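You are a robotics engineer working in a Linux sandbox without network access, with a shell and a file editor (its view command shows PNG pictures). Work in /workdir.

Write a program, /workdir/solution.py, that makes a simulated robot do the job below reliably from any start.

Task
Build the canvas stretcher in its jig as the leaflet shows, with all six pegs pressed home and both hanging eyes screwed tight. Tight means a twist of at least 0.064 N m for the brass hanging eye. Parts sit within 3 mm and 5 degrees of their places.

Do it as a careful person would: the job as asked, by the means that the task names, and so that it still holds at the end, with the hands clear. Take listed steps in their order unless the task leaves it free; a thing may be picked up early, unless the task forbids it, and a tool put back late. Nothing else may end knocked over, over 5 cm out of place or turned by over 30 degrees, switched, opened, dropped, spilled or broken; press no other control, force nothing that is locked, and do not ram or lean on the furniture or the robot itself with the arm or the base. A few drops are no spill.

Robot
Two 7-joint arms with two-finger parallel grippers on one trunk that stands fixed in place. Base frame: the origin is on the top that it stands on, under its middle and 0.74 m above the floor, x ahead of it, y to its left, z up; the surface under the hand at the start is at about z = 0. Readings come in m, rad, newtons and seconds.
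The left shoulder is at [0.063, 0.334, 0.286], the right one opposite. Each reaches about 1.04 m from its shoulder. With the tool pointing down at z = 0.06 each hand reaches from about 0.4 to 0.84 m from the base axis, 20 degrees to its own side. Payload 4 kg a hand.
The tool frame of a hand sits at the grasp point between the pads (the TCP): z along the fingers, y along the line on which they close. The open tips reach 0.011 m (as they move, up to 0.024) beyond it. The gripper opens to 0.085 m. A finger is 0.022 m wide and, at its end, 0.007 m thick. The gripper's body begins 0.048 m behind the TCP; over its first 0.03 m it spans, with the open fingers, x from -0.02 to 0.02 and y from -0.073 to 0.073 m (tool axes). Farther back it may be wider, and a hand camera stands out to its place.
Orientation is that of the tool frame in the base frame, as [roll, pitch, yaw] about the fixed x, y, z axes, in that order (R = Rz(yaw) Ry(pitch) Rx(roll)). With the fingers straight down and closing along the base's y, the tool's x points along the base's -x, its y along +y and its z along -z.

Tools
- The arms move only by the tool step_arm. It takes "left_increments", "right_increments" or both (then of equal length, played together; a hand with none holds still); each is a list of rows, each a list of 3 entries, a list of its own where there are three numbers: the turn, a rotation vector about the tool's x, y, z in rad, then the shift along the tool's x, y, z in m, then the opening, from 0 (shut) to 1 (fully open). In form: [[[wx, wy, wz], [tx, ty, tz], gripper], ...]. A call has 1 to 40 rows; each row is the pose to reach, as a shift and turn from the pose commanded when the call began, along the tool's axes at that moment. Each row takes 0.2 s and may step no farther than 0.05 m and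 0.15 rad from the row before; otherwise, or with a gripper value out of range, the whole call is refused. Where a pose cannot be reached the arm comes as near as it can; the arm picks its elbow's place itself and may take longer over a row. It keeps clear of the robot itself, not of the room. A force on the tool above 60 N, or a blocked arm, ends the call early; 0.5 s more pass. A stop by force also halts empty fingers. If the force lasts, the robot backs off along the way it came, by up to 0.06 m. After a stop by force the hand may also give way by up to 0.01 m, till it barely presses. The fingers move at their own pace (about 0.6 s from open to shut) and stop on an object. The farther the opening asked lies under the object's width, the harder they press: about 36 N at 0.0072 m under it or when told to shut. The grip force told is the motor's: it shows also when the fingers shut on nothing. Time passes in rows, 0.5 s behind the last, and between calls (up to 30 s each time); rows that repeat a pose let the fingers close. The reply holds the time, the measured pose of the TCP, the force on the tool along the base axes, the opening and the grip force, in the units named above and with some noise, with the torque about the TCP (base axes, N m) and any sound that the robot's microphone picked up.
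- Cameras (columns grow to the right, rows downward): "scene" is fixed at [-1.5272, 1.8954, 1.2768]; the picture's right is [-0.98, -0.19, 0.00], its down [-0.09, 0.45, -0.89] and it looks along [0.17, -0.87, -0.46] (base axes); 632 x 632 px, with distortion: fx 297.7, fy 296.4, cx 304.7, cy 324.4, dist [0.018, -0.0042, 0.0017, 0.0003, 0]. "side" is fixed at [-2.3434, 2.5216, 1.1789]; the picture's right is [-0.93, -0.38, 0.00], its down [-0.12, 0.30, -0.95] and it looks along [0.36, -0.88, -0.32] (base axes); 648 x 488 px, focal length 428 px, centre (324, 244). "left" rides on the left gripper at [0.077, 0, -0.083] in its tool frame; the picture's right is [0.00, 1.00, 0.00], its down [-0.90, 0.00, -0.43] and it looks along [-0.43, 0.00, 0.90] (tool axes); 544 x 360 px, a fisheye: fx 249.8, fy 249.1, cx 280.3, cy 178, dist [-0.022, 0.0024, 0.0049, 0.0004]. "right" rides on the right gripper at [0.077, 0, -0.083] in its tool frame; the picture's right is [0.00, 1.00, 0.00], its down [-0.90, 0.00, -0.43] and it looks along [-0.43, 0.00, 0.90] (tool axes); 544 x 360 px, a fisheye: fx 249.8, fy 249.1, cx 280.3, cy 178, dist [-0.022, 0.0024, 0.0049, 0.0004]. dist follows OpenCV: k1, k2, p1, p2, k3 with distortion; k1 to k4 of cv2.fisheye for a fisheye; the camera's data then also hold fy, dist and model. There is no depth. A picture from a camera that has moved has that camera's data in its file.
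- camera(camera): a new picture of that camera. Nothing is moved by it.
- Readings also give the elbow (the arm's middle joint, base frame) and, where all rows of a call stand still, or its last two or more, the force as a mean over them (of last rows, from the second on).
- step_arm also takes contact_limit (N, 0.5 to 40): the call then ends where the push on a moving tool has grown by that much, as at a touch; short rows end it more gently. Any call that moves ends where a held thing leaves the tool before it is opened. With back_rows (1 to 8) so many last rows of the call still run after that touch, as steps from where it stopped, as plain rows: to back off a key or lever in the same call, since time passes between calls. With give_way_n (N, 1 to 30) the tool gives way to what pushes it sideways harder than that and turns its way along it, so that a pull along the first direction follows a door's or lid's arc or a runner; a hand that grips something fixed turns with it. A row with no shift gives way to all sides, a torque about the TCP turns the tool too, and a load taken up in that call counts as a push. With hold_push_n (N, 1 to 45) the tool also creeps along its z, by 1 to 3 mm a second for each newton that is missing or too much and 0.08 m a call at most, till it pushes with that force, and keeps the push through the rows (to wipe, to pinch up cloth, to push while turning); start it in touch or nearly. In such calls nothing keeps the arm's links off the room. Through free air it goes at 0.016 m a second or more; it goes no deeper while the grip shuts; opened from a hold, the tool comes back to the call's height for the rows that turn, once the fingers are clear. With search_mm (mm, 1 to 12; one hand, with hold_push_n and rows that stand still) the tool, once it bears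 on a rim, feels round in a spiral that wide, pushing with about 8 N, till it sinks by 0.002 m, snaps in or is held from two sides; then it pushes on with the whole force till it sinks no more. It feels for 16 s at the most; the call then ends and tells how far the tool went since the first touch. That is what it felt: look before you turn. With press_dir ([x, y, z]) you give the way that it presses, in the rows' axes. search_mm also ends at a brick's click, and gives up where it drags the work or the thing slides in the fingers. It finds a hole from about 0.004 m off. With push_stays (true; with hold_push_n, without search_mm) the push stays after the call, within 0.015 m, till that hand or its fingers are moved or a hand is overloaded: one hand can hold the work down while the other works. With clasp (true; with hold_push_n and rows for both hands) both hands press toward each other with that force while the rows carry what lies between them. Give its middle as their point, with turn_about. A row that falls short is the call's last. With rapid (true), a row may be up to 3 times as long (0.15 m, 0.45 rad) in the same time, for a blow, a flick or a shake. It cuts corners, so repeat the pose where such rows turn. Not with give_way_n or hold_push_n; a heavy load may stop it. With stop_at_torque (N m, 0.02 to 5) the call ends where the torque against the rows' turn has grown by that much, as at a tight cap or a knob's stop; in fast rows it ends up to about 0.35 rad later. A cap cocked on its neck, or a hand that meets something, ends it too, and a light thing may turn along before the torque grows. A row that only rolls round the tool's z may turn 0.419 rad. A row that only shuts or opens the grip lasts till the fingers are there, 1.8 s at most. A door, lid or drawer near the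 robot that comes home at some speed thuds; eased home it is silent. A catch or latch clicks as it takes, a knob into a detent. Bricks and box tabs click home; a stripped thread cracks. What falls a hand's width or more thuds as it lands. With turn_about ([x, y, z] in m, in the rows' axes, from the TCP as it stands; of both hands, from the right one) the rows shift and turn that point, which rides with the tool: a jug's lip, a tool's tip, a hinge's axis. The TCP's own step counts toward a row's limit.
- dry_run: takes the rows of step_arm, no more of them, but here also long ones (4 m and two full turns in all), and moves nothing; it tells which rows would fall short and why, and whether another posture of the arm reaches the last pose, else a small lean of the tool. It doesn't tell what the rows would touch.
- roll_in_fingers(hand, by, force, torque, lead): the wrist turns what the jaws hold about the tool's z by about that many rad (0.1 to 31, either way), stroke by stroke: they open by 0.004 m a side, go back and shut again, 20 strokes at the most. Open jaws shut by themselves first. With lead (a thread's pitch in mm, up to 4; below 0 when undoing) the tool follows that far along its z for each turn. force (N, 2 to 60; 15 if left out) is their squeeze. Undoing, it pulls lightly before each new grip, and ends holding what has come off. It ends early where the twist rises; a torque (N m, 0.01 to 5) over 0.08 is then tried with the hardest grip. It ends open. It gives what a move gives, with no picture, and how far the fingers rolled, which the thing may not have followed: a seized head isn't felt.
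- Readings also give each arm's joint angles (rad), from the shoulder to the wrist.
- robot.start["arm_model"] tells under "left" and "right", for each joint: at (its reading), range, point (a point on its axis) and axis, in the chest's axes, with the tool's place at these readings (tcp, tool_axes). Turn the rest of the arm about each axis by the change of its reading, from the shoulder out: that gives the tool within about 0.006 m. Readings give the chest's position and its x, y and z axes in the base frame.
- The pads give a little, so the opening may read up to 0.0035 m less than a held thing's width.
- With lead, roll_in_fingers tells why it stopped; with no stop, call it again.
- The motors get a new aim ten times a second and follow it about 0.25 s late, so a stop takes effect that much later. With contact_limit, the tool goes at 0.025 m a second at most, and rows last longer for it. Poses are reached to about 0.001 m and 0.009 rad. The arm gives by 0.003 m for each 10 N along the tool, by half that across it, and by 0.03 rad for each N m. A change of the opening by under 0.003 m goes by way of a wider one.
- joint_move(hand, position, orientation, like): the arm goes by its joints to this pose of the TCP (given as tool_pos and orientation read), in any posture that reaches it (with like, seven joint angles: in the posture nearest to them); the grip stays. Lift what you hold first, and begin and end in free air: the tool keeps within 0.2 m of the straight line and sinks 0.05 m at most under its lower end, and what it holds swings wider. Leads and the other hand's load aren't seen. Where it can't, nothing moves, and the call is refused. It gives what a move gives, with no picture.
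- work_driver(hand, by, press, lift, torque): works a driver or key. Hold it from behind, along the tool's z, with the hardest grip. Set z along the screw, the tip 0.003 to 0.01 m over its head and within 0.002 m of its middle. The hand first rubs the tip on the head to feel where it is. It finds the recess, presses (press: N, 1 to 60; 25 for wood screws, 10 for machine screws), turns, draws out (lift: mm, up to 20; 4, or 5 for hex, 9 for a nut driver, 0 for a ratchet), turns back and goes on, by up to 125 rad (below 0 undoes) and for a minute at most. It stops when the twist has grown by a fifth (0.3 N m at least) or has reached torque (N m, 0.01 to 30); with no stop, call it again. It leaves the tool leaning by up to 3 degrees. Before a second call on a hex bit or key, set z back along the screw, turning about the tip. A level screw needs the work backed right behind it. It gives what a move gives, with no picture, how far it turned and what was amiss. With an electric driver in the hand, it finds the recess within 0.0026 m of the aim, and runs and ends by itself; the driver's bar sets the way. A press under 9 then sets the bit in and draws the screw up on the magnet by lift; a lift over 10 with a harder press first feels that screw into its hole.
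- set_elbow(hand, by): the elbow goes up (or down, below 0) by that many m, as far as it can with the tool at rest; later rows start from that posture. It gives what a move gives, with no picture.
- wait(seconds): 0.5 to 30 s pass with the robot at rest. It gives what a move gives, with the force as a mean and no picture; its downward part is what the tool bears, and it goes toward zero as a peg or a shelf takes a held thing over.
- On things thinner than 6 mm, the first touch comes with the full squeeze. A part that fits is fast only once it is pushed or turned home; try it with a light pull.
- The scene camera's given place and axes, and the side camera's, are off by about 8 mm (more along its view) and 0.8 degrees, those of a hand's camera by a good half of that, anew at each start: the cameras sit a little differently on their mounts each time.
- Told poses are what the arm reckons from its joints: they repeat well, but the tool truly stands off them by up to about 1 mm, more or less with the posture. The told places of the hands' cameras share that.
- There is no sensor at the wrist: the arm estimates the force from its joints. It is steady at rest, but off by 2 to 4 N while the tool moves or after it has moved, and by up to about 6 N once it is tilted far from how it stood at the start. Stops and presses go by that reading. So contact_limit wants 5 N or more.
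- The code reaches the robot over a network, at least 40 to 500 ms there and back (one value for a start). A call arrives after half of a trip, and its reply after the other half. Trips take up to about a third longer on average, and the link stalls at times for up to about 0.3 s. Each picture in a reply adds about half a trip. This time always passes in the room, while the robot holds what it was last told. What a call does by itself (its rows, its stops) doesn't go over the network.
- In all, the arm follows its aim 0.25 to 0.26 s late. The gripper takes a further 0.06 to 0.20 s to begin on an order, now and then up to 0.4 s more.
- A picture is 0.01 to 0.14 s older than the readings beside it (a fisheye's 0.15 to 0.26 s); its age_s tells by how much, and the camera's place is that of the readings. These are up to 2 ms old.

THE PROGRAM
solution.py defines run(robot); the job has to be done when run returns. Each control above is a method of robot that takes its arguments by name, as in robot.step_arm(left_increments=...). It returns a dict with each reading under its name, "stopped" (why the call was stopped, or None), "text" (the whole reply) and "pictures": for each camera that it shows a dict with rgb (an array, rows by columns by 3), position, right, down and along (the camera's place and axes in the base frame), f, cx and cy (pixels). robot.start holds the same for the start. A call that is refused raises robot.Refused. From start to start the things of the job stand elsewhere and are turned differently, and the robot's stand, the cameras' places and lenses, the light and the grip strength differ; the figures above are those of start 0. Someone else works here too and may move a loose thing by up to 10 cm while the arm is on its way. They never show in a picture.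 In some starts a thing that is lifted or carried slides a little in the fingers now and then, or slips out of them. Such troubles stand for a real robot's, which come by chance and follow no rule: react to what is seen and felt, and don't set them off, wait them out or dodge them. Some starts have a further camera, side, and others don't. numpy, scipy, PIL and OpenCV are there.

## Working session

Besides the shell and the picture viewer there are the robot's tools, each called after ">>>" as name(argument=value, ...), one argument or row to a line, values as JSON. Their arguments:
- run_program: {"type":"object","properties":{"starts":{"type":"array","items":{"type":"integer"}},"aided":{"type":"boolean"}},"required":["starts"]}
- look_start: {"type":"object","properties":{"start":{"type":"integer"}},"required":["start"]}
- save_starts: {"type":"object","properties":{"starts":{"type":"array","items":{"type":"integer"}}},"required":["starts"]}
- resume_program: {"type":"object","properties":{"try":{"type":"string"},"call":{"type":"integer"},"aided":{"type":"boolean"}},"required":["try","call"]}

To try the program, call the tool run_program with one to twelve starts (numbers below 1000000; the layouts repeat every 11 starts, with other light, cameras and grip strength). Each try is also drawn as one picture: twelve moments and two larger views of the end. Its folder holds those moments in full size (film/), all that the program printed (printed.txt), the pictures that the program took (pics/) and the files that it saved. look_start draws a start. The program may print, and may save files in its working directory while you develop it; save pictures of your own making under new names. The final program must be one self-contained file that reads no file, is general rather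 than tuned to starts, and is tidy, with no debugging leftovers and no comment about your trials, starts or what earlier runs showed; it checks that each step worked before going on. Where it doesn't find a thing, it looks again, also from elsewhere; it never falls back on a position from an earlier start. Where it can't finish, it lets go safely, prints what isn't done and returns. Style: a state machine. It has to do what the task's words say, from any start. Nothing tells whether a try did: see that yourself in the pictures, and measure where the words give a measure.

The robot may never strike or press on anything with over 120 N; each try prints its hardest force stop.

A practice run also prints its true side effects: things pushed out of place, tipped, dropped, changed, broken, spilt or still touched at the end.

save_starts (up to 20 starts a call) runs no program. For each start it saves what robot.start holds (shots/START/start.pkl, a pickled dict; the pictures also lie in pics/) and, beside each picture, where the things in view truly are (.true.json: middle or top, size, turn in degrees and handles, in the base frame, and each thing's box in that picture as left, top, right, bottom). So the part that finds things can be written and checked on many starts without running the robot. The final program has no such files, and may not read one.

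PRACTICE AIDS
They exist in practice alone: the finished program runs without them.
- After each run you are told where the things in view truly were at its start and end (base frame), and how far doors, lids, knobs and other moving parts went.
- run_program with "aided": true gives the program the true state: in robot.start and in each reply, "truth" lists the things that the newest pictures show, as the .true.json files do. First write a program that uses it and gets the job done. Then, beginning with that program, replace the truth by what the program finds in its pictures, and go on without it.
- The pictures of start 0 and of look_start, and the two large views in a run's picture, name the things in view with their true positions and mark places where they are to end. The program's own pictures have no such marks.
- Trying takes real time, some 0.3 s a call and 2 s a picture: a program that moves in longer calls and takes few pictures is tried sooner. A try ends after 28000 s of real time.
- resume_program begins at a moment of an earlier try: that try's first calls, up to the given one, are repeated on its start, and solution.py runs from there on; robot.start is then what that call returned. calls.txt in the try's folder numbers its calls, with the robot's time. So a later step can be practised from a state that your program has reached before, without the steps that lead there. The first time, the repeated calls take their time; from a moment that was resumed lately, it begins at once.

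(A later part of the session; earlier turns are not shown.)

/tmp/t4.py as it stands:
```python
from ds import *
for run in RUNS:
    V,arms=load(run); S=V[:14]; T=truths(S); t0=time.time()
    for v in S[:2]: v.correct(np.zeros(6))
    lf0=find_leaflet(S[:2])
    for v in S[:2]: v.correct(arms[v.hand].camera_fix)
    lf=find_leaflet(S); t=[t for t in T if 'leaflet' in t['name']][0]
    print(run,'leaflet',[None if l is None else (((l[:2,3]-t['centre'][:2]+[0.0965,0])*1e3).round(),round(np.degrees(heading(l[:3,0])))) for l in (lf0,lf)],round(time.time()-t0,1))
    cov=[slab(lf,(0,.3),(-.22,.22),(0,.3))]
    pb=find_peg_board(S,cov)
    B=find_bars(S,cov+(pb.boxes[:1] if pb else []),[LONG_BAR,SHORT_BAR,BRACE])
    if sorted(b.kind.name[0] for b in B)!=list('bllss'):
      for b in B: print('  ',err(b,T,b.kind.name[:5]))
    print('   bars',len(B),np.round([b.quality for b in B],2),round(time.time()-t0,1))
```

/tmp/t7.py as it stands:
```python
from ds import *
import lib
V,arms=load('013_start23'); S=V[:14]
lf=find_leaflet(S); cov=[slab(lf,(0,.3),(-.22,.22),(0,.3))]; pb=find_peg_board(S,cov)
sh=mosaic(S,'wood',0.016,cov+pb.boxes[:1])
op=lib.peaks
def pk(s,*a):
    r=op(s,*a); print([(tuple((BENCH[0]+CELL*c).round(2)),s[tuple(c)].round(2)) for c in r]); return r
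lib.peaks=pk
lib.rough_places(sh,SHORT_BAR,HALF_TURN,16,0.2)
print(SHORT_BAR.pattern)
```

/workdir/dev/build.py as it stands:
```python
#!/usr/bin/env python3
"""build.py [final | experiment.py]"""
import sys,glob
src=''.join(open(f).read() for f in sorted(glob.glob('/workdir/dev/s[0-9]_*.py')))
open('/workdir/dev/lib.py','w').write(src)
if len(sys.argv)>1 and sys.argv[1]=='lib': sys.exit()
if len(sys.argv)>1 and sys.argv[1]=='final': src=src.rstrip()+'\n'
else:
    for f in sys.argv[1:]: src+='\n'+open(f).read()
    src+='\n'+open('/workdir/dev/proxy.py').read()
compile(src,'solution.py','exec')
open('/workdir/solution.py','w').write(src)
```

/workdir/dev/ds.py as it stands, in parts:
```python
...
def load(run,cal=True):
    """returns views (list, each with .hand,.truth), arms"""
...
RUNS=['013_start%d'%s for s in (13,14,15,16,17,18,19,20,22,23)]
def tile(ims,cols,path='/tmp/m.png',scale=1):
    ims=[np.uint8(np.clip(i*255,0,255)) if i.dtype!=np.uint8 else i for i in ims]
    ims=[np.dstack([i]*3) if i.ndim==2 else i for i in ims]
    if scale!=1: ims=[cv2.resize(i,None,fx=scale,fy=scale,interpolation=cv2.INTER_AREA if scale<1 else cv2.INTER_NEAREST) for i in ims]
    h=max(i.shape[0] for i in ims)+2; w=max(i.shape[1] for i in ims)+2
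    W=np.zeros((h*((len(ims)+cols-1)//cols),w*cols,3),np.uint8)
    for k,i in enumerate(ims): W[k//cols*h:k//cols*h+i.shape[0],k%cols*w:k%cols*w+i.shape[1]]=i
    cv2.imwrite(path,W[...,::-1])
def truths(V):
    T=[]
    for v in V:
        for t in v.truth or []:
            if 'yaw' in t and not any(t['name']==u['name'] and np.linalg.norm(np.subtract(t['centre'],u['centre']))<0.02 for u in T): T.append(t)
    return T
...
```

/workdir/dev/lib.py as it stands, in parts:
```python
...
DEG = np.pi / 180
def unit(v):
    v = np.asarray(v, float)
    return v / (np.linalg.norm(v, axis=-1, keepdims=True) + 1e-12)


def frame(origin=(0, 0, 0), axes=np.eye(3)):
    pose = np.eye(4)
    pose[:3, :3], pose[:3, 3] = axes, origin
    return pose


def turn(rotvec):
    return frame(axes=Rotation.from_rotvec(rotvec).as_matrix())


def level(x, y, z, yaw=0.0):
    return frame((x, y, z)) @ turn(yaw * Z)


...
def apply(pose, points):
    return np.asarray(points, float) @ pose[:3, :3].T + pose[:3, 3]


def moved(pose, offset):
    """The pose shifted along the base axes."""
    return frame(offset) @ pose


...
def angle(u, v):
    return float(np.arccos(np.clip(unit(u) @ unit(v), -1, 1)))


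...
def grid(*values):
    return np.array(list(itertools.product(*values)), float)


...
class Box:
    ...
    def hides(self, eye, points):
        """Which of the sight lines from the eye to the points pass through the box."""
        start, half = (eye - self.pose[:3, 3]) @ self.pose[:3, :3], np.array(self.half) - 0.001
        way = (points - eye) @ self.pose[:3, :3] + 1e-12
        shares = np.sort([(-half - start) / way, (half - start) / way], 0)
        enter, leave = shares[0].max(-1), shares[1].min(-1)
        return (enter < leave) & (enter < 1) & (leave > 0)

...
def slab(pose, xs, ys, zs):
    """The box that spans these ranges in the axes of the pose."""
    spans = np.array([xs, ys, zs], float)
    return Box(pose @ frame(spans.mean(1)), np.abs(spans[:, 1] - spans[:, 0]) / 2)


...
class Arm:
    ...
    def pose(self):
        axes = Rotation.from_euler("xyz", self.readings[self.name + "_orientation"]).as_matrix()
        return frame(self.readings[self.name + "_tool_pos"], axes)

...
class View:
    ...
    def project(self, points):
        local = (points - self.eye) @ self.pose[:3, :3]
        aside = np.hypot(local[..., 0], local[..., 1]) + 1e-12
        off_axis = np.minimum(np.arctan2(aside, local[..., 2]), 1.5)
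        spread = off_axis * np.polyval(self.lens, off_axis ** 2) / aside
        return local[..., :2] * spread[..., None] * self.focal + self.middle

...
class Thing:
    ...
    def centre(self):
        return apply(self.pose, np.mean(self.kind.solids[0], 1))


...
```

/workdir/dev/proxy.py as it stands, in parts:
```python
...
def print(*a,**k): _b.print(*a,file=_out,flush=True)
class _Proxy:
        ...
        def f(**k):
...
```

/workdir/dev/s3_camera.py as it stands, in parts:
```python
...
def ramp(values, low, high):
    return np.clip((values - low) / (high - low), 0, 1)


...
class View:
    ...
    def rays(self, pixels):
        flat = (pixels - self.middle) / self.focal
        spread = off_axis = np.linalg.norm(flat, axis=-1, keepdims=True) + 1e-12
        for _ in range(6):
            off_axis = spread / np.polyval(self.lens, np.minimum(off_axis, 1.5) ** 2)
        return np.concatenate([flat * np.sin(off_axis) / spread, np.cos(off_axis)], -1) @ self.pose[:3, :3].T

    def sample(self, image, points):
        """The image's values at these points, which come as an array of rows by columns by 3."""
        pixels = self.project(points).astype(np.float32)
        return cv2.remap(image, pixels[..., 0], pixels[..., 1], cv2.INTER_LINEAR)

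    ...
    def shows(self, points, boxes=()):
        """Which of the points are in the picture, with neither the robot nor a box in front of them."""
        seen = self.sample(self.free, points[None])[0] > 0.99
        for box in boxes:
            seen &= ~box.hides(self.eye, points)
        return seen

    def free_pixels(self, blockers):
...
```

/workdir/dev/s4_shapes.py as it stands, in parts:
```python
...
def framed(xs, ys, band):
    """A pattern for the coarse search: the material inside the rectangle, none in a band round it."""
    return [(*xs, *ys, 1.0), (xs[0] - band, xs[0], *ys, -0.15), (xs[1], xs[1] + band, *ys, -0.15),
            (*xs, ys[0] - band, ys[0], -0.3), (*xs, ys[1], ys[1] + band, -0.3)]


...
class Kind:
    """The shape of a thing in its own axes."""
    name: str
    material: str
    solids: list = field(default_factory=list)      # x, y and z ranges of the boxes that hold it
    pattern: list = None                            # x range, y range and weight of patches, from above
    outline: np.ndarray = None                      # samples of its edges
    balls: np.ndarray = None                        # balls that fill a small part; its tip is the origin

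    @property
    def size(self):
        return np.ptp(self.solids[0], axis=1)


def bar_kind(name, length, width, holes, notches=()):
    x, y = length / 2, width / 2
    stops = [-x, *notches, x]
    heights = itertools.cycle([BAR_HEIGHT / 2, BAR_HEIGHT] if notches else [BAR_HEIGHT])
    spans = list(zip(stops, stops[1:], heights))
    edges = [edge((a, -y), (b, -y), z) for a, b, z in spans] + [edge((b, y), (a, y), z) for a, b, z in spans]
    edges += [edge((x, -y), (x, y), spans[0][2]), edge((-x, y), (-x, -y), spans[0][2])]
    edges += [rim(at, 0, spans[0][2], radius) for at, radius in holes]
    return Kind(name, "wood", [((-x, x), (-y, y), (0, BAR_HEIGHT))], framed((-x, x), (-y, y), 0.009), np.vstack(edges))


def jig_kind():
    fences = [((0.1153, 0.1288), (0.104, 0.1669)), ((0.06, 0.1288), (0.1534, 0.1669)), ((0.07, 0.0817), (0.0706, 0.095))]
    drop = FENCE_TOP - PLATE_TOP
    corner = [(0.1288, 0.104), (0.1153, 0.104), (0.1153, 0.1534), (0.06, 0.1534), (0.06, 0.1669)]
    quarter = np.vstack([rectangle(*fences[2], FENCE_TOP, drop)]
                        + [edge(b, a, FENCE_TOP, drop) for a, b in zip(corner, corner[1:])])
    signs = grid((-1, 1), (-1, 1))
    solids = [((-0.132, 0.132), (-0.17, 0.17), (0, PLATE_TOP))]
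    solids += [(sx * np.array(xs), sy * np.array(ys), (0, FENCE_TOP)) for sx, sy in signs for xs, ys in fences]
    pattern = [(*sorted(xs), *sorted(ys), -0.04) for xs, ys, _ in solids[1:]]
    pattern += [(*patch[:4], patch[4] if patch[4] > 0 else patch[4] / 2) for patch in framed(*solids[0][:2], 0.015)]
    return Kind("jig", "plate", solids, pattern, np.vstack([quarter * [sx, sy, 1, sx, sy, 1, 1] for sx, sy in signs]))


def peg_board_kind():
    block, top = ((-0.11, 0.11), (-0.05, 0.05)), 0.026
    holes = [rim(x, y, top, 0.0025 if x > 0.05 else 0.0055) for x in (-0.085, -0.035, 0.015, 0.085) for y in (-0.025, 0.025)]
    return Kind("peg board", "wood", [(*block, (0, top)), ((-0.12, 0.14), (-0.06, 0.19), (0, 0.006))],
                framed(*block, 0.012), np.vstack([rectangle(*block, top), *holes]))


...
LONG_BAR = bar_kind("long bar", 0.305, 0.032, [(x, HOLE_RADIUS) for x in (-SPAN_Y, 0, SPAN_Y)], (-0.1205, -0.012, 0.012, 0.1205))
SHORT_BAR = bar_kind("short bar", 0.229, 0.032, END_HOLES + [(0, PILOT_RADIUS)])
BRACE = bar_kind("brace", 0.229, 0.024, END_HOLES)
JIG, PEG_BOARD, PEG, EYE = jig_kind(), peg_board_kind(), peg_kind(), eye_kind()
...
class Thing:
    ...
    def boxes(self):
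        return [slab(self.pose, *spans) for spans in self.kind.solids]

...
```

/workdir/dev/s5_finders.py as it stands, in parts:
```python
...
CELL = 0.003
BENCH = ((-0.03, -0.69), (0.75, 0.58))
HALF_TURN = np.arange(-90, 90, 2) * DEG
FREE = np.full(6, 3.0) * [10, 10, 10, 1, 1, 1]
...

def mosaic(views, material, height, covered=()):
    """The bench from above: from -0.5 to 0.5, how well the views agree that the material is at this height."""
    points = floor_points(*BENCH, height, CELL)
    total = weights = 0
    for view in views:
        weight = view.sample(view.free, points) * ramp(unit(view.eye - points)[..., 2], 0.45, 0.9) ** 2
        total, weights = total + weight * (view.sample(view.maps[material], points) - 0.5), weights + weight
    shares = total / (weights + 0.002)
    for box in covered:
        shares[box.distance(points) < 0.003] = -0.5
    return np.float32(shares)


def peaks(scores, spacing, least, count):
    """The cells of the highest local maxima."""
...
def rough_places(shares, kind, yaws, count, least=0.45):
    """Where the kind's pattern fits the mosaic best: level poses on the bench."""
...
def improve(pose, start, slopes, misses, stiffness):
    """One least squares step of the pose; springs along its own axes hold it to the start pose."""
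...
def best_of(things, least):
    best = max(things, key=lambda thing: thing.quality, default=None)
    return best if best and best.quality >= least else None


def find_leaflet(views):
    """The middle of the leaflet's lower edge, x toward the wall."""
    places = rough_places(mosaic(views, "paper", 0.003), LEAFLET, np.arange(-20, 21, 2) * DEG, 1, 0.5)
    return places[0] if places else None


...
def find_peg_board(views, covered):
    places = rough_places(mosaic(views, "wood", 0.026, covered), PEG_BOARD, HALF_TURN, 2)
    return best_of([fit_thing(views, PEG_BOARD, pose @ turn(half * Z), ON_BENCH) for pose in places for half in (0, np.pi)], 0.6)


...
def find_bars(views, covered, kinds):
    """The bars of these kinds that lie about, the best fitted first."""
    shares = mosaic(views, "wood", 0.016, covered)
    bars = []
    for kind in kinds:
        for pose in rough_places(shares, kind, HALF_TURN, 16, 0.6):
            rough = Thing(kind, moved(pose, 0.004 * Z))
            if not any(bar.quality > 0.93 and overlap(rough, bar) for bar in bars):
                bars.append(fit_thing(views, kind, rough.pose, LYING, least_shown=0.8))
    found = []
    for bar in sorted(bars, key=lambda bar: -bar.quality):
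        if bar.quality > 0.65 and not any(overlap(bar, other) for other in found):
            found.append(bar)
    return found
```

```bash
cd /workdir && python3 - <<'E'
p='dev/s4_shapes.py'; s=open(p).read()
s=s.replace('''    return [(*xs, *ys, 1.0), (xs[0] - band, xs[0], *ys, -0.15), (xs[1], xs[1] + band, *ys, -0.15),
            (*xs, ys[0] - band, ys[0], -0.3), (*xs, ys[1], ys[1] + band, -0.3)]''','''    before, after = np.array([-band, -0.003]), np.array([0.003, band])
    return [(*xs, *ys, 1.0), (*(xs[0] + before), *ys, -0.15), (*(xs[1] + after), *ys, -0.15),
            (*xs, *(ys[0] + before), -0.3), (*xs, *(ys[1] + after), -0.3)]''')
s=s.replace("framed((-x, x), (-y, y), 0.009)","framed((-x, x), (-y, y), 0.012)").replace("framed(*block, 0.012)","framed(*block, 0.015)").replace("framed(*solids[0][:2], 0.015)","framed(*solids[0][:2], 0.018)")
open(p,'w').write(s)
p='dev/s5_finders.py'; s=open(p).read()
s=s.replace("rough_places(shares, kind, HALF_TURN, 16, 0.6)","rough_places(shares, kind, HALF_TURN, 12)")
open(p,'w').write(s)
E
dev/py /tmp/t7.py | sed 's/np.float64//g; s/np.float32//g' | head -1;  dev/py /tmp/t4.py
```

```text
[(((0.22), (0.17)), (0.79)), (((0.35), (-0.35)), (0.74)), (((0.3), (0.25)), (0.64)), (((0.38), (0.26)), (0.62)), (((0.36), (0.37)), (0.61)), (((0.35), (-0.29)), (0.6)), (((0.28), (0.33)), (0.6)), (((0.38), (-0.29)), (0.57)), (((0.32), (0.25)), (0.49)), (((0.35), (0.26)), (0.48)), (((0.18), (-0.67)), (0.46)), (((0.62), (-0.68)), (0.43)), (((0.3), (-0.68)), (0.33)), (((0.54), (-0.68)), (0.32)), (((0.25), (-0.68)), (0.31)), (((0.58), (-0.68)), (0.31))]
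013_start13 leaflet [(array([ 0., 12.]), -2), (array([0., 3.]), -2)] 0.4
   bars 5 [0.99 0.99 0.99 0.98 0.97] 3.5
013_start14 leaflet [(array([2., 0.]), 2), (array([ 2., -3.]), 0)] 0.4
   bars 5 [1.   1.   0.98 0.98 0.97] 3.2
013_start15 leaflet [(array([  3., -33.]), 4), (array([0., 0.]), 0)] 0.4
   bars 5 [1.   1.   1.   0.98 0.98] 3.3
013_start16 leaflet [(array([-0.,  5.]), 0), (array([ 3., -1.]), 0)] 0.4
   bars 5 [1.   0.99 0.99 0.99 0.97] 3.3
013_start17 leaflet [(array([-2.,  6.]), 0), (array([ 1., -3.]), 2)] 0.4
   bars 5 [0.99 0.98 0.95 0.91 0.91] 3.5
013_start18 leaflet [(array([ 2., -9.]), 0), (array([2., 0.]), 0)] 0.4
   bars 5 [0.99 0.97 0.94 0.77 0.76] 3.4
013_start19 leaflet [(array([-3.,  0.]), 0), (array([-0.,  0.]), 0)] 0.4
   bars 5 [0.99 0.99 0.99 0.97 0.97] 3.3
013_start20 leaflet [(array([2., 5.]), -2), (array([-1., -1.]), 0)] 0.4
   bars 5 [1.   0.99 0.99 0.91 0.91] 3.3
013_start22 leaflet [(array([ 2., -3.]), 0), (array([2., 0.]), 0)] 0.4
   bars 5 [1.   0.99 0.98 0.95 0.94] 3.0
013_start23 leaflet [(array([3., 2.]), -2), (array([0., 2.]), -2)] 0.4
   bars 5 [0.99 0.97 0.96 0.96 0.95] 3.2
```

```bash
cd /workdir && cat > /tmp/t8.py <<'E'
from ds import *
import sys
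ims=[]
for run in RUNS[int(sys.argv[1]):int(sys.argv[2])]:
    V,arms=load(run); T=[t for t in truths(V) if t['name'] in('wooden peg','brass hanging eye')]
    for t in sorted(T,key=lambda t:t['name']):
        if 'peg' in t['name'] and t['tilt']<3 and t['centre'][2]<0.016: continue
        c=np.array(t['centre']); vs=sorted(V[14:],key=lambda v:angle(c-v.eye,v.pose[:3,2]))[:2]
        for v in vs:
            u=v.project(c).round().astype(int); sl=(slice(u[1]-32,u[1]+32),slice(u[0]-32,u[0]+32))
            ims.append(v.rgb[sl]); ims.append(np.dstack([v.maps['peg'][sl],v.maps['brass'][sl],v.maps['wood'][sl]*.5]))
tile(ims,12,scale=2)
E
dev/py /tmp/t8.py 0 6
```

```text
(no output)
```

View /tmp/m.png

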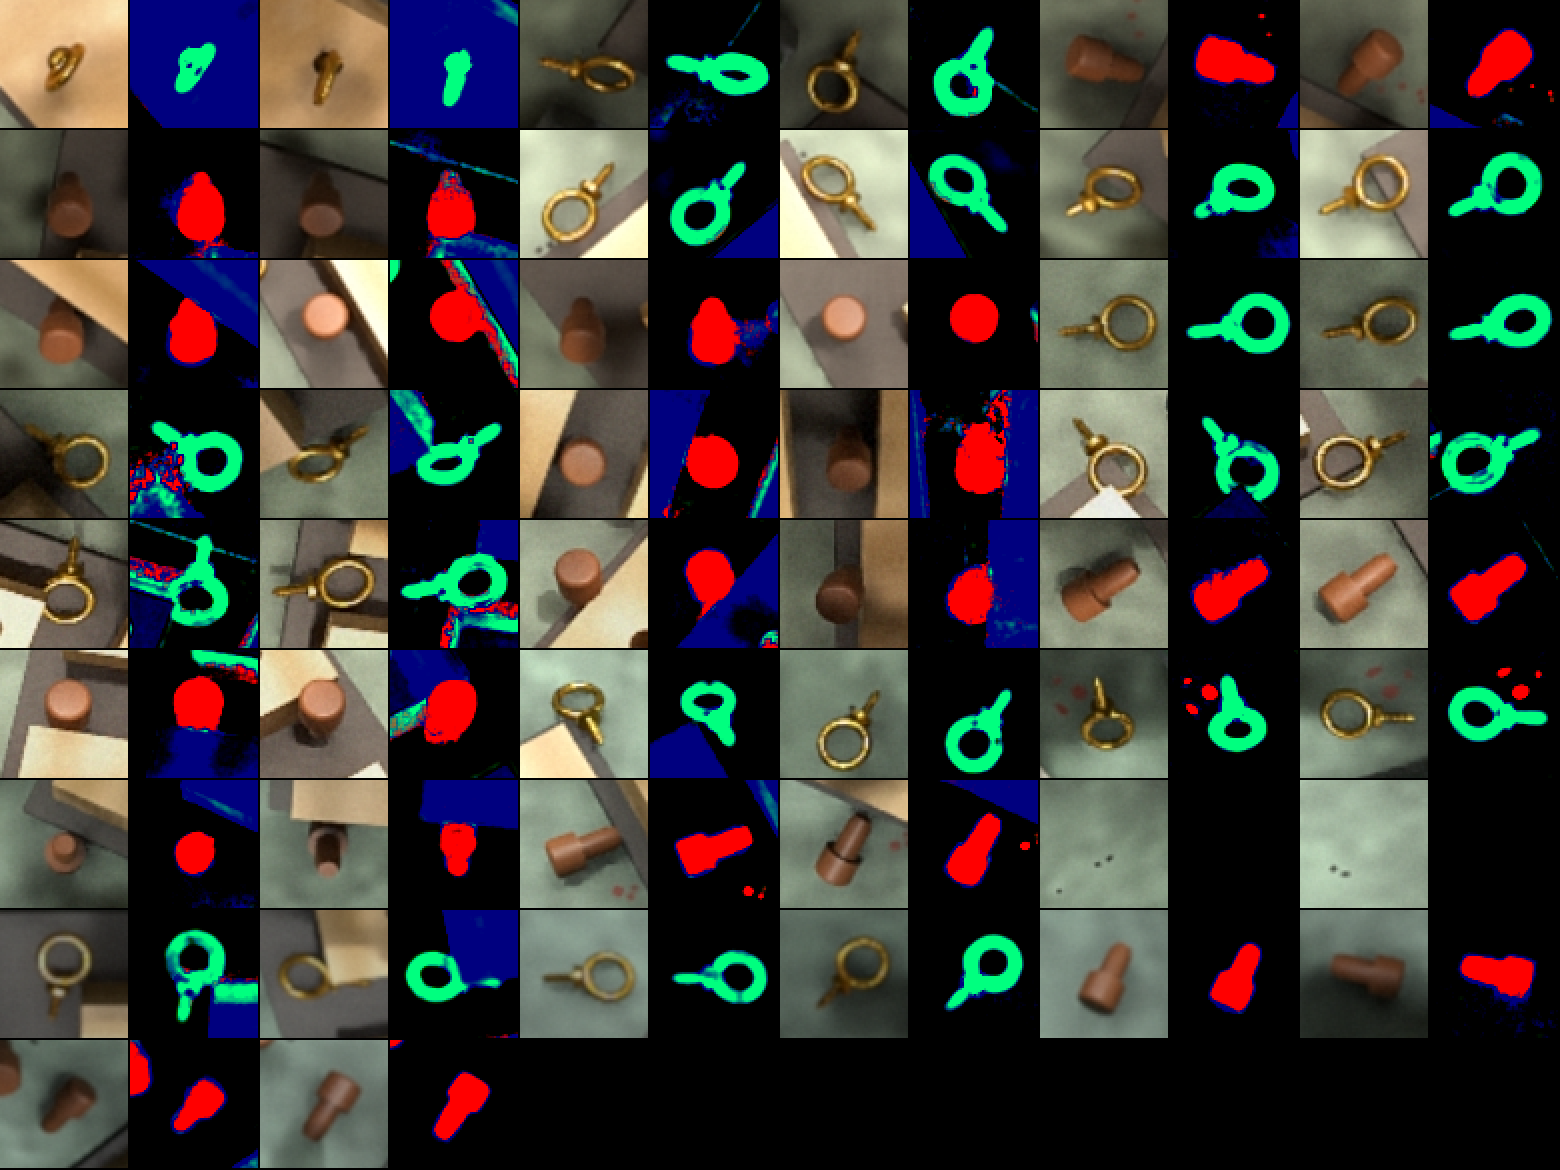

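```bash
cd /workdir && cat >> dev/s5_finders.py <<'E'


def window(view, point, reach):
    """The pixels (rows by columns by 2) of the picture within reach of the point."""
    half = int(reach * view.focal[0] / np.linalg.norm(point - view.eye)) + 3
    steps = np.arange(-half, half + 1)
    return np.float32(np.dstack(np.meshgrid(steps, steps)) + np.round(view.project(point)))


def crop(image, pixels):
    return cv2.remap(image, pixels[..., 0], pixels[..., 1], cv2.INTER_NEAREST)


def silhouette(view, balls, pixels):
    """How many pixels outside the image of the balls each pixel lies, and which ball is nearest."""
    centres = view.project(balls[:, :3]).astype(np.float32)
    radii = balls[:, 3] * view.focal[0] / np.linalg.norm(balls[:, :3] - view.eye, axis=1)
    outside = np.hypot(pixels[..., :1] - centres[:, 0], pixels[..., 1:] - centres[:, 1]) - np.float32(radii)
    return outside.min(-1), outside.argmin(-1)


def contrast(outside, scale, weights=1.0):
    """Weights that compare a silhouette with a band round it; scale is in pixels per metre."""
    inside = ramp(outside, 0.5, -0.5) * weights
    band = ramp(outside, 1, 2) * (outside < 2 + 0.003 * scale) * weights
    return np.float32(inside / (inside.sum() + 1) - band / (band.sum() + 1))


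def resting_attitudes(kind):
    """Ways in which a small part may stand or lie, each with its middle at the origin."""
    if kind is PEG:
        tilts = [(0, 1, 360), (180, 1, 360), (45, 8, 360), (88, 18, 360)]
    else:
        tilts = [(0, 6, 180), (92, 24, 360)]
    return [turn(yaw * Z) @ turn(tilt * DEG * X) @ frame(-kind.size[2] / 2 * Z)
            for tilt, count, span in tilts for yaw in np.arange(count) * span * DEG / count]


def rough_parts(views, kind, spot, reach, count):
    """The poses near the spot at which the part's silhouette suits the views best."""
    across = np.arange(-reach, reach + 1e-6, 0.002)
    places = grid(spot[0] + across, spot[1] + across, np.arange(0.004, 0.056, 0.0025))
    attitudes = resting_attitudes(kind)
    scores = np.zeros((len(attitudes), len(places)))
    for view in views:
        small = window(view, spot, kind.size[2] / 2 + 0.006)
        large = window(view, spot, kind.size[2] / 2 + reach + 0.035)
        shares = crop(view.maps[kind.material], large)
        lookup = np.float32(view.project(places) - view.project(spot) + len(large) // 2).reshape(len(across), -1, 2)
        for score, attitude in zip(scores, attitudes):
            outside, _ = silhouette(view, Thing(kind, moved(attitude, spot)).balls, small)
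            response = cv2.filter2D(shares, -1, contrast(outside, view.focal[0] / np.linalg.norm(spot - view.eye)))
            score += cv2.remap(response, lookup[..., 0], lookup[..., 1], cv2.INTER_LINEAR).ravel()
    return [moved(attitudes[i], places[scores[i].argmax()]) for i in np.argsort(-scores.max(1))[:count]]


def silhouette_misses(view, part, blur, boxes):
    """Slopes and misses of the pixels along the part's outline, and how well the view confirms it."""
    balls, pixels = part.balls, window(view, part.centre, part.kind.size[2] / 2 + 0.008)
    fronts = balls[:, :3] + balls[:, 3:] * unit(view.eye - balls[:, :3])
    shown = np.flatnonzero(~view.hidden(fronts, boxes))
    if len(shown) < len(balls) / 4:
        return np.zeros((0, 6)), np.zeros(0), np.nan
    outside, nearest = silhouette(view, balls[shown], pixels)
    nearest = shown[nearest]
    depths = np.linalg.norm(fronts - view.eye, axis=1)[nearest, None]
    usable = crop(view.free, pixels) * ~view.hidden(view.eye + depths * view.rays(pixels), boxes)
    shares = crop(view.maps[part.kind.material], pixels)
    quality = (contrast(outside, view.focal[0] / depths.mean(), usable) * shares).sum()
    rim = (np.abs(outside) < 3 * blur) & (usable > 0)
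    centres, slopes = view.slopes(part.pose, part.kind.balls[:, :3])
    expected = 1 / (1 + np.exp(1.7 * (outside[rim] - 0.5) / blur))
    misses = cv2.GaussianBlur(shares, (0, 0), 0.8 * blur)[rim] - expected
    trust = np.where(misses > 0, 1 / np.sqrt(1 + (misses / 0.4) ** 2), 1)
    swell = trust * 1.7 / blur * expected * (1 - expected)
    slopes = swell[:, None] * np.einsum("nij,nj->ni", slopes[nearest[rim]], unit(pixels[rim] - centres[nearest[rim]]))
    both = np.c_[slopes, trust * misses]
    both -= np.outer(swell, swell @ both) / (swell @ swell + 1e-9)     # a fatter or thinner image tells nothing
    return both[:, :6], both[:, 6], quality if usable[outside < 0].mean() > 0.3 else np.nan


def fit_part(views, kind, start, stiffness=FREE, boxes=()):
    """The small part as fitted to the views; its quality is how well it stands out in them."""
    pose = start
    for blur in (2, 2, 1.4, 1.4, 1, 1, 1, 1):
        slopes, misses, qualities = zip(*[silhouette_misses(view, Thing(kind, pose), blur, boxes) for view in views])
        pose = improve(pose, start, slopes, misses, stiffness)
    return Thing(kind, pose, np.nansum(qualities) / max(np.isfinite(qualities).sum(), min(2, len(views))))


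def find_part(views, kind, spot, boxes, reach=0.012):
    """The part of this kind near the spot, from the four views that show it nearest."""
    views = [view for view in views if view.shows(spot[None] + 0.008 * Z, boxes)[0]]
    views = sorted(views, key=lambda view: np.linalg.norm(view.eye - spot) / unit(view.eye - spot)[2])[:4]
    if len(views) < 2:
        return None
    return best_of([fit_part(views, kind, pose, boxes=boxes) for pose in rough_parts(views, kind, spot, reach, 3)], 0.0)


def part_spots(views, kind, covered, count):
    """Places where something has the colour of this kind of part."""
    heights = np.array([0.006, 0.018, 0.03, 0.042])
    layers = np.array([cv2.GaussianBlur(mosaic(views, kind.material, height, covered, -0.5), (0, 0), kind.size[0] / 3 / CELL)
                       for height in heights]) + 0.5
    return [np.r_[BENCH[0] + CELL * cell, heights[layers[:, cell[0], cell[1]].argmax()]]
            for cell in peaks(layers.max(0), 9, 0.12, count)]
E
python3 - <<'E'
p='/workdir/dev/s5_finders.py'; s=open(p).read()
s=s.replace('def mosaic(views, material, height, covered=()):','def mosaic(views, material, height, covered=(), unseen=0.0):')
s=s.replace("shares = total / (weights + 0.002)","shares = (total + 0.002 * unseen) / (weights + 0.002)")
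open(p,'w').write(s)
p='/workdir/dev/s3_camera.py'; s=open(p).read()
s=s.replace('''        seen = self.sample(self.free, points[None])[0] > 0.99
        for box in boxes:
            seen &= ~box.hides(self.eye, points)
        return seen
''','''        return (self.sample(self.free, points[None])[0] > 0.99) & ~self.hidden(points, boxes)

    def hidden(self, points, boxes):
        return np.any([np.zeros(points.shape[:-1], bool)] + [box.hides(self.eye, points) for box in boxes], 0)
''')
open(p,'w').write(s)
p='/workdir/dev/s4_shapes.py'; s=open(p).read()
s+='''
    @property
    def balls(self):
        return np.c_[apply(self.pose, self.kind.balls[:, :3]), self.kind.balls[:, 3]]
'''
open(p,'w').write(s)
E
cat > /tmp/t9.py <<'E'
from ds import *
import sys
def world(S):
    lf=find_leaflet(S); cov=[slab(lf@turn(30.5*DEG*Y),(0,.2),(-.21,.21),(0,.31))]
    pb=find_peg_board(S,cov); B=find_bars(S,[slab(lf,(0,.3),(-.22,.22),(0,.3))]+pb.boxes[:1],[LONG_BAR,SHORT_BAR,BRACE])
    return lf,cov+pb.boxes+[b.boxes[0] for b in B]
ims=[]
for run in RUNS[int(sys.argv[1]):int(sys.argv[2])]:
    V,arms=load(run); lf,boxes=world(V[:14]); T=[t for t in truths(V[::-1]) if t['name'] in('wooden peg','brass hanging eye')]
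    print(run)
    for t in sorted(T,key=lambda t:t['name']):
        kind=PEG if 'peg' in t['name'] else EYE
        c=np.array(t['centre']); vs=sorted(V[14:],key=lambda v:angle(c-v.eye,v.pose[:3,2]))[:2]; t0=time.time()
        p=find_part(vs,kind,c+[.004,-.003,0],boxes)
        if p is None: print('  none',t['centre']); continue
        print('  %s q%.2f d%s tilt %d/%d  %.1fs'%(kind.name,p.quality,((p.centre-c)*1e3).round(1),np.degrees(angle(p.pose[:3,2],Z)).round(),t['tilt'],time.time()-t0))
        if 'peg' in t['name'] and t['tilt']<3 and t['centre'][2]<0.016: continue
        for v in vs:
            w=window(v,c,0.025); im=cv2.resize(crop(v.rgb,w),(160,160),interpolation=cv2.INTER_CUBIC)
            o,_=silhouette(v,p.balls,cv2.resize(w,(160,160))); im[np.abs(o)<0.15]=(0,255,255); ims.append(im)
tile(ims,10)
E
dev/py /tmp/t9.py 0 6
```

```text
013_start13
  eye q0.93 d[-1.1  0.3  0.7] tilt 5/5  0.9s
  eye q0.90 d[-2.   0.6  2.2] tilt 88/86  0.9s
  peg q0.96 d[-0.3  1.1  0.5] tilt 78/77  0.7s
  peg q0.81 d[-1.5 -0.   1.8] tilt 1/0  0.7s
  peg q0.82 d[-1.9  0.1  1.4] tilt 3/0  0.7s
  peg q0.76 d[-1.7  0.3  3.4] tilt 3/0  0.7s
  peg q0.90 d[-2.8  1.3  1.6] tilt 3/0  0.7s
  peg q0.86 d[-0.7  0.4  1.7] tilt 5/0  0.7s
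013_start14
  eye q0.92 d[ 0.9 -1.5  1. ] tilt 72/75  0.9s
  eye q0.94 d[ 0.4 -1.6 -1.4] tilt 87/85  0.9s
  peg q0.72 d[ 0.6 -1.7  5.4] tilt 1/0  0.7s
  peg q0.67 d[ 0.4 -0.8  2.2] tilt 4/0  0.7s
  peg q0.91 d[ 0.4 -1.6  1. ] tilt 9/0  0.7s
  peg q0.87 d[ 1.8 -2.4  1.2] tilt 6/0  0.7s
  peg q0.98 d[ 0.3 -1.2  0.8] tilt 3/0  0.7s
  peg q0.80 d[-0.8 -2.9  2. ] tilt 2/0  0.7s
013_start15
  eye q0.94 d[ 1.5 -0.7 -0.3] tilt 99/97  0.9s
  eye q0.90 d[ 1.  -0.9 -0.3] tilt 95/94  0.9s
  peg q0.83 d[ 0.7 -0.3  2.3] tilt 4/0  0.7s
  peg q0.72 d[ 1.  -1.2  1.8] tilt 2/0  0.7s
  peg q0.90 d[ 1.1 -1.5 -0.2] tilt 3/0  0.7s
  none [0.616, -0.341, 0.014]
  peg q0.92 d[ 1.1 -0.3  1.3] tilt 3/0  0.7s
  peg q0.76 d[ 1.  -0.6  1.5] tilt 2/0  0.7s
013_start16
  eye q0.85 d[ 0.5 -0.7 -0.1] tilt 90/90  0.9s
  eye q0.84 d[ 1.3 -0.4  1. ] tilt 102/97  0.9s
  peg q0.91 d[ 0.9 -0.5  0.5] tilt 88/90  0.7s
  peg q0.85 d[-0.2 -1.6  2.4] tilt 4/0  0.7s
  peg q0.89 d[2.6 1.  1.6] tilt 10/0  0.7s
  peg q0.90 d[1.3 0.1 2.9] tilt 2/0  0.8s
  peg q0.87 d[ 1.3 -0.1  0.3] tilt 7/10  0.7s
  peg q0.74 d[ 0.6 -0.5  2.1] tilt 3/0  0.7s
013_start17
  eye q0.94 d[-0.1 -0.5  0.6] tilt 100/97  0.8s
  eye q0.69 d[-2.4  0.6  1.7] tilt 114/97  0.8s
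  peg q0.81 d[ 0.5 -1.3  1.8] tilt 1/0  0.7s
  peg q0.79 d[ 1.1 -0.5  1.5] tilt 2/0  0.7s
  peg q0.84 d[ 1.3 -1.4  2.9] tilt 178/180  0.6s
  peg q0.80 d[-0.6 -0.8  2.1] tilt 2/0  0.7s
  peg q0.89 d[1.5 0.  1.3] tilt 89/90  0.6s
  peg q0.00 d[ 0.1  5.2 31.3] tilt 84/90  0.6s
  peg q0.50 d[ -1.9  -0.9 -11.4] tilt 160/0  0.6s
013_start18
  eye q0.79 d[0.2 1.1 0.6] tilt 90/97  0.9s
  eye q0.88 d[0.2 2.2 0.6] tilt 95/97  0.9s
  peg q0.80 d[-1.1  1.2  1.7] tilt 3/0  0.7s
  peg q0.76 d[-0.2  0.8  1.3] tilt 2/0  0.7s
  peg q0.87 d[-1.   1.2 -0.7] tilt 84/90  0.7s
  peg q0.80 d[0.5 2.6 1.3] tilt 3/0  0.7s
  peg q0.83 d[0.5 1.6 1.3] tilt 77/90  0.6s
  peg q0.78 d[0.7 1.3 2.5] tilt 4/0  0.7s
  peg q0.48 d[10.   3.6 -6.4] tilt 46/0  0.7s
```

View /tmp/m.png

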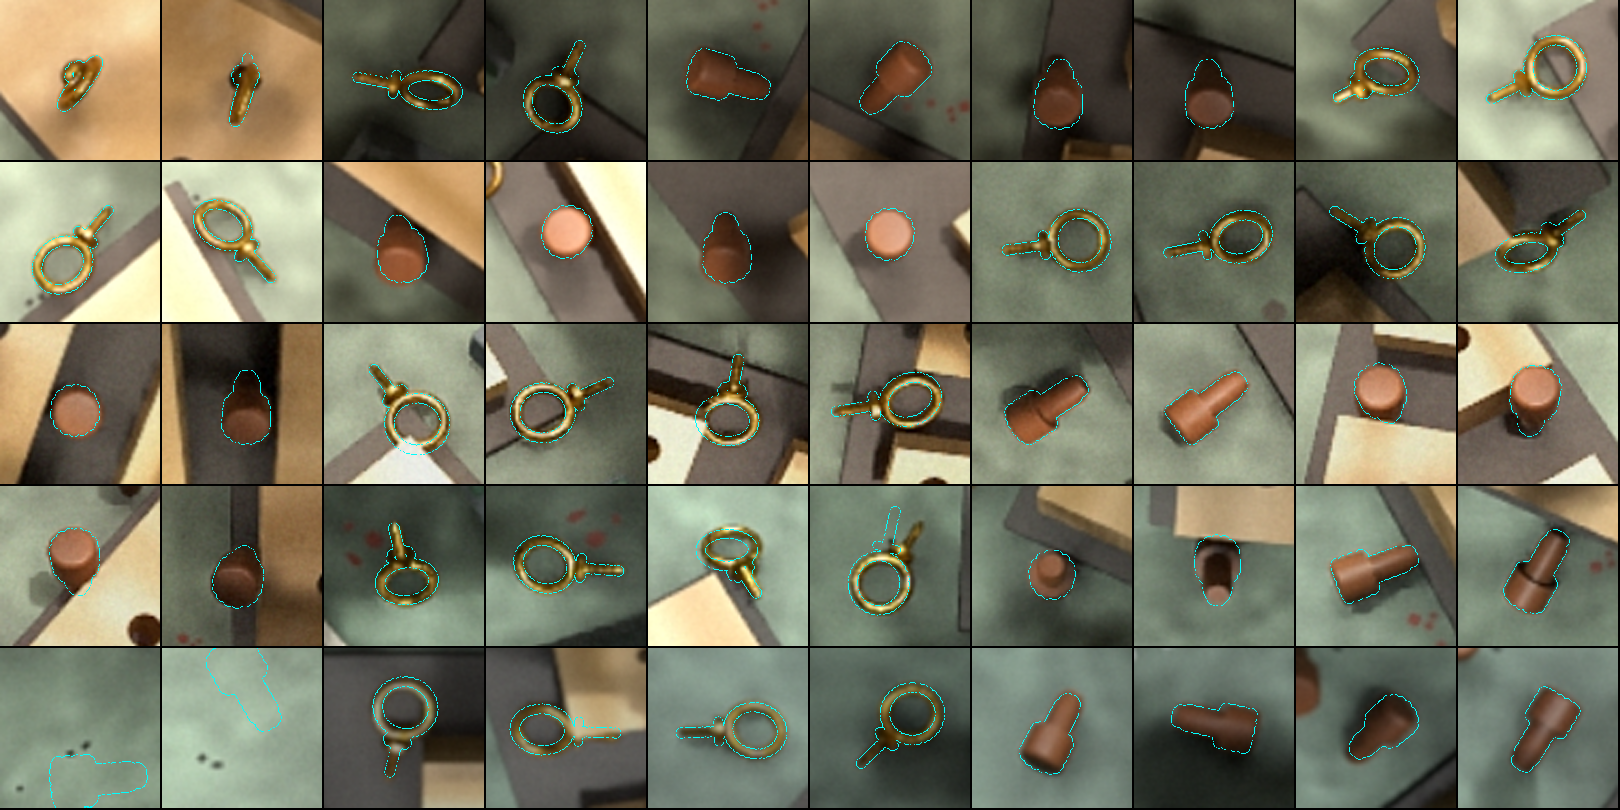

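```bash
cd /workdir && cat > /tmp/t10.py <<'E'
from ds import *
import sys
def world(S):
    lf=find_leaflet(S); cov=[slab(lf@turn(30.5*DEG*Y),(0,.2),(-.21,.21),(0,.31))]
    pb=find_peg_board(S,cov); B=find_bars(S,[slab(lf,(0,.3),(-.22,.22),(0,.3))]+pb.boxes[:1],[LONG_BAR,SHORT_BAR,BRACE])
    return lf,cov+pb.boxes+[b.boxes[0] for b in B]
for run in RUNS[int(sys.argv[1]):int(sys.argv[2])]:
    V,arms=load(run); S=V[2:14]; lf,boxes=world(V[:14]); TT=truths(V[:14][::-1]); t0=time.time()
    print(run)
    for kind,n in ((PEG,12),(EYE,10)):
        T=[t for t in TT if t['name']==('wooden peg' if kind is PEG else 'brass hanging eye')]; out=[]
        for s in part_spots(S,kind,[slab(lf,(0,.3),(-.22,.22),(0,.3))],n):
            p=find_part(S,kind,s,boxes)
            if p is None: out.append('none'); continue
            t=min(T,key=lambda t:np.linalg.norm(p.centre-t['centre'])); d=np.linalg.norm(p.centre-t['centre'])
            out.append('%.2f(%.0f,%+d)'%(p.quality,d*1e3,np.degrees(angle(p.pose[:3,2],Z))-t['tilt']) if d<0.012 else 'F%.2f[%d,%d]'%(p.quality,*(p.centre[:2]*100)))
        print('  ',kind.name,len(T),' '.join(out),round(time.time()-t0))
E
dev/py /tmp/t10.py 0 5 > /tmp/a.txt & dev/py /tmp/t10.py 5 10 > /tmp/b.txt; wait; cat /tmp/a.txt /tmp/b.txt
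```

```text
013_start13
   peg 6 F0.31[46,58] 0.88(2,+0) 0.88(1,+4) 0.80(2,+21) 0.78(5,+38) 0.68(3,+4) F0.66[17,-21] F0.39[1,-21] none F0.42[8,-54] F0.44[51,25] F0.20[11,-14] 7
   eye 2 0.83(2,-6) 0.73(2,+1) F0.43[72,-67] F0.11[48,23] F0.24[35,23] F0.18[53,39] F0.26[31,-31] F0.29[48,19] F0.15[37,20] F0.30[36,-32] 17
013_start14
   peg 6 0.81(3,+13) 0.89(2,+4) none 0.72(5,+24) 0.75(5,+25) 0.71(9,+45) F0.35[1,-21] F0.34[8,-55] F0.15[6,-21] none F0.16[42,-69] F0.15[11,-15] 6
   eye 2 0.91(2,-8) 0.86(3,+13) F0.30[30,-31] none F0.29[52,20] F0.26[38,-31] none none F0.33[33,20] none 13
013_start15
   peg 6 0.88(2,+1) 0.76(4,+23) 0.77(1,+5) 0.77(6,+33) 0.75(6,+36) 0.82(4,+26) F0.46[1,-21] none F0.39[8,-55] F0.23[42,-69] F0.20[45,57] F0.21[11,-15] 9
   eye 2 0.91(2,+6) 0.88(2,-6) F0.24[46,16] F0.47[73,-67] none none none F0.40[39,18] F0.14[26,18] F0.47[29,18] 15
013_start16
   peg 6 0.79(2,+3) 0.80(2,+0) F0.87[25,-50] 0.79(2,+1) 0.77(7,+41) F0.84[20,-51] F0.31[4,-54] F0.14[1,-17] F0.18[-2,-20] F0.12[39,55] F0.05[-2,21] F0.25[38,-69] 8
   eye 2 0.82(1,-1) 0.82(1,+0) F0.34[31,-31] F0.65[24,-29] none F0.39[12,23] none F0.12[50,29] none none 16
013_start17
   peg 6 0.84(2,+1) 0.69(1,-21) 0.80(5,+29) 0.72(7,+42) 0.75(9,-177) 0.55(7,+40) F0.41[51,25] F0.08[40,54] F0.36[8,-54] F0.37[1,-21] F0.24[43,-69] F0.16[6,-21] 8
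   eye 2 0.78(2,+1) 0.93(2,+5) F0.24[40,17] F0.23[38,-32] none none none none none none 12
013_start18
   peg 6 F0.30[45,57] 0.78(2,-4) 0.73(7,+43) 0.74(5,+39) F0.69[16,-22] 0.77(5,+31) F0.63[15,-32] F0.39[1,-21] F0.36[8,-54] none F0.19[11,-15] F0.21[43,-69] 6
   eye 2 0.79(1,+6) 0.76(1,-12) F0.43[33,20] F0.40[42,19] none F0.29[45,17] F0.34[25,20] none none F0.23[49,23] 14
013_start19
   peg 6 0.86(6,+27) 0.81(5,+21) 0.81(2,-35) 0.80(3,+0) 0.79(4,+30) 0.81(7,-169) F0.29[3,-54] F0.05[39,55] F0.23[45,57] none F0.14[6,-15] F0.24[38,-69] 6
   eye 2 0.88(1,+0) 0.93(1,+9) F0.30[29,-31] F0.29[24,18] none none F0.27[20,17] F0.14[44,22] F0.18[40,16] F0.11[49,33] 14
013_start20
   peg 6 F0.32[45,58] 0.84(4,+23) none 0.75(2,+7) none 0.82(6,+36) none F0.75[18,-43] 0.66(8,-178) F0.37[1,-21] F0.38[8,-54] none 5
   eye 2 0.82(1,+1) 0.88(1,-3) F0.38[73,-68] F0.33[29,-31] none F0.34[38,19] F0.30[19,17] none none F0.32[68,-66] 12
013_start22
   peg 6 0.79(1,-10) 0.80(3,+3) 0.87(3,+17) 0.75(6,+37) 0.77(5,+31) 0.76(4,+26) F0.31[3,-54] F0.31[38,-69] none none F0.12[39,54] F0.17[6,-15] 7
   eye 2 0.77(2,-10) 0.82(2,-1) F0.27[29,-31] F0.63[24,18] none none none none F0.33[30,18] F0.34[33,18] 14
013_start23
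   peg 6 0.90(2,+4) 0.76(7,+41) 0.80(5,+37) 0.81(6,+36) 0.82(7,+37) 0.66(2,+2) F0.39[1,-21] F0.39[51,25] F0.39[8,-55] none F0.26[43,-69] F0.26[43,-69] 6
   eye 2 0.92(2,+4) 0.83(1,-3) F0.50[73,-68] F0.30[11,16] F0.27[25,-29] F0.12[44,40] F0.27[37,-32] F0.21[31,-31] F0.08[47,27] F0.19[71,-65] 15
```

```bash
cd /workdir && cat > /tmp/t11.py <<'E'
from ds import *
ims=[]
for run in ['013_start23','013_start19']:
    V,arms=load(run); S=V[2:14]
    for t in [t for t in truths(V[:14]) if t['name']=='wooden peg'][:4]:
        c=np.array(t['centre']); p=find_part(S,PEG,c,[])
        if p is None: continue
        vs=sorted([v for v in S if v.shows(c[None])[0]],key=lambda v:np.linalg.norm(v.eye-c)/unit(v.eye-c)[2])[:4]
        vs=(vs*2)[:4]
        for v in vs:
            w=window(v,c,0.025); im=cv2.resize(crop(v.rgb,w),(160,160),interpolation=cv2.INTER_CUBIC)
            m=np.uint8(np.dstack([cv2.resize(crop(v.maps['peg'],w),(160,160),interpolation=cv2.INTER_NEAREST)*200]*3))
            o,_=silhouette(v,p.balls,cv2.resize(w,(160,160))); m[np.abs(o)<0.12]=(0,255,255)
            o,_=silhouette(v,Thing(PEG,level(*(c-[0,0,.014]))).balls,cv2.resize(w,(160,160))); m[np.abs(o)<0.12]=(255,0,0); ims+=[im,m]
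tile(ims,8)
E
dev/py /tmp/t11.py
```

```text
(no output)
```

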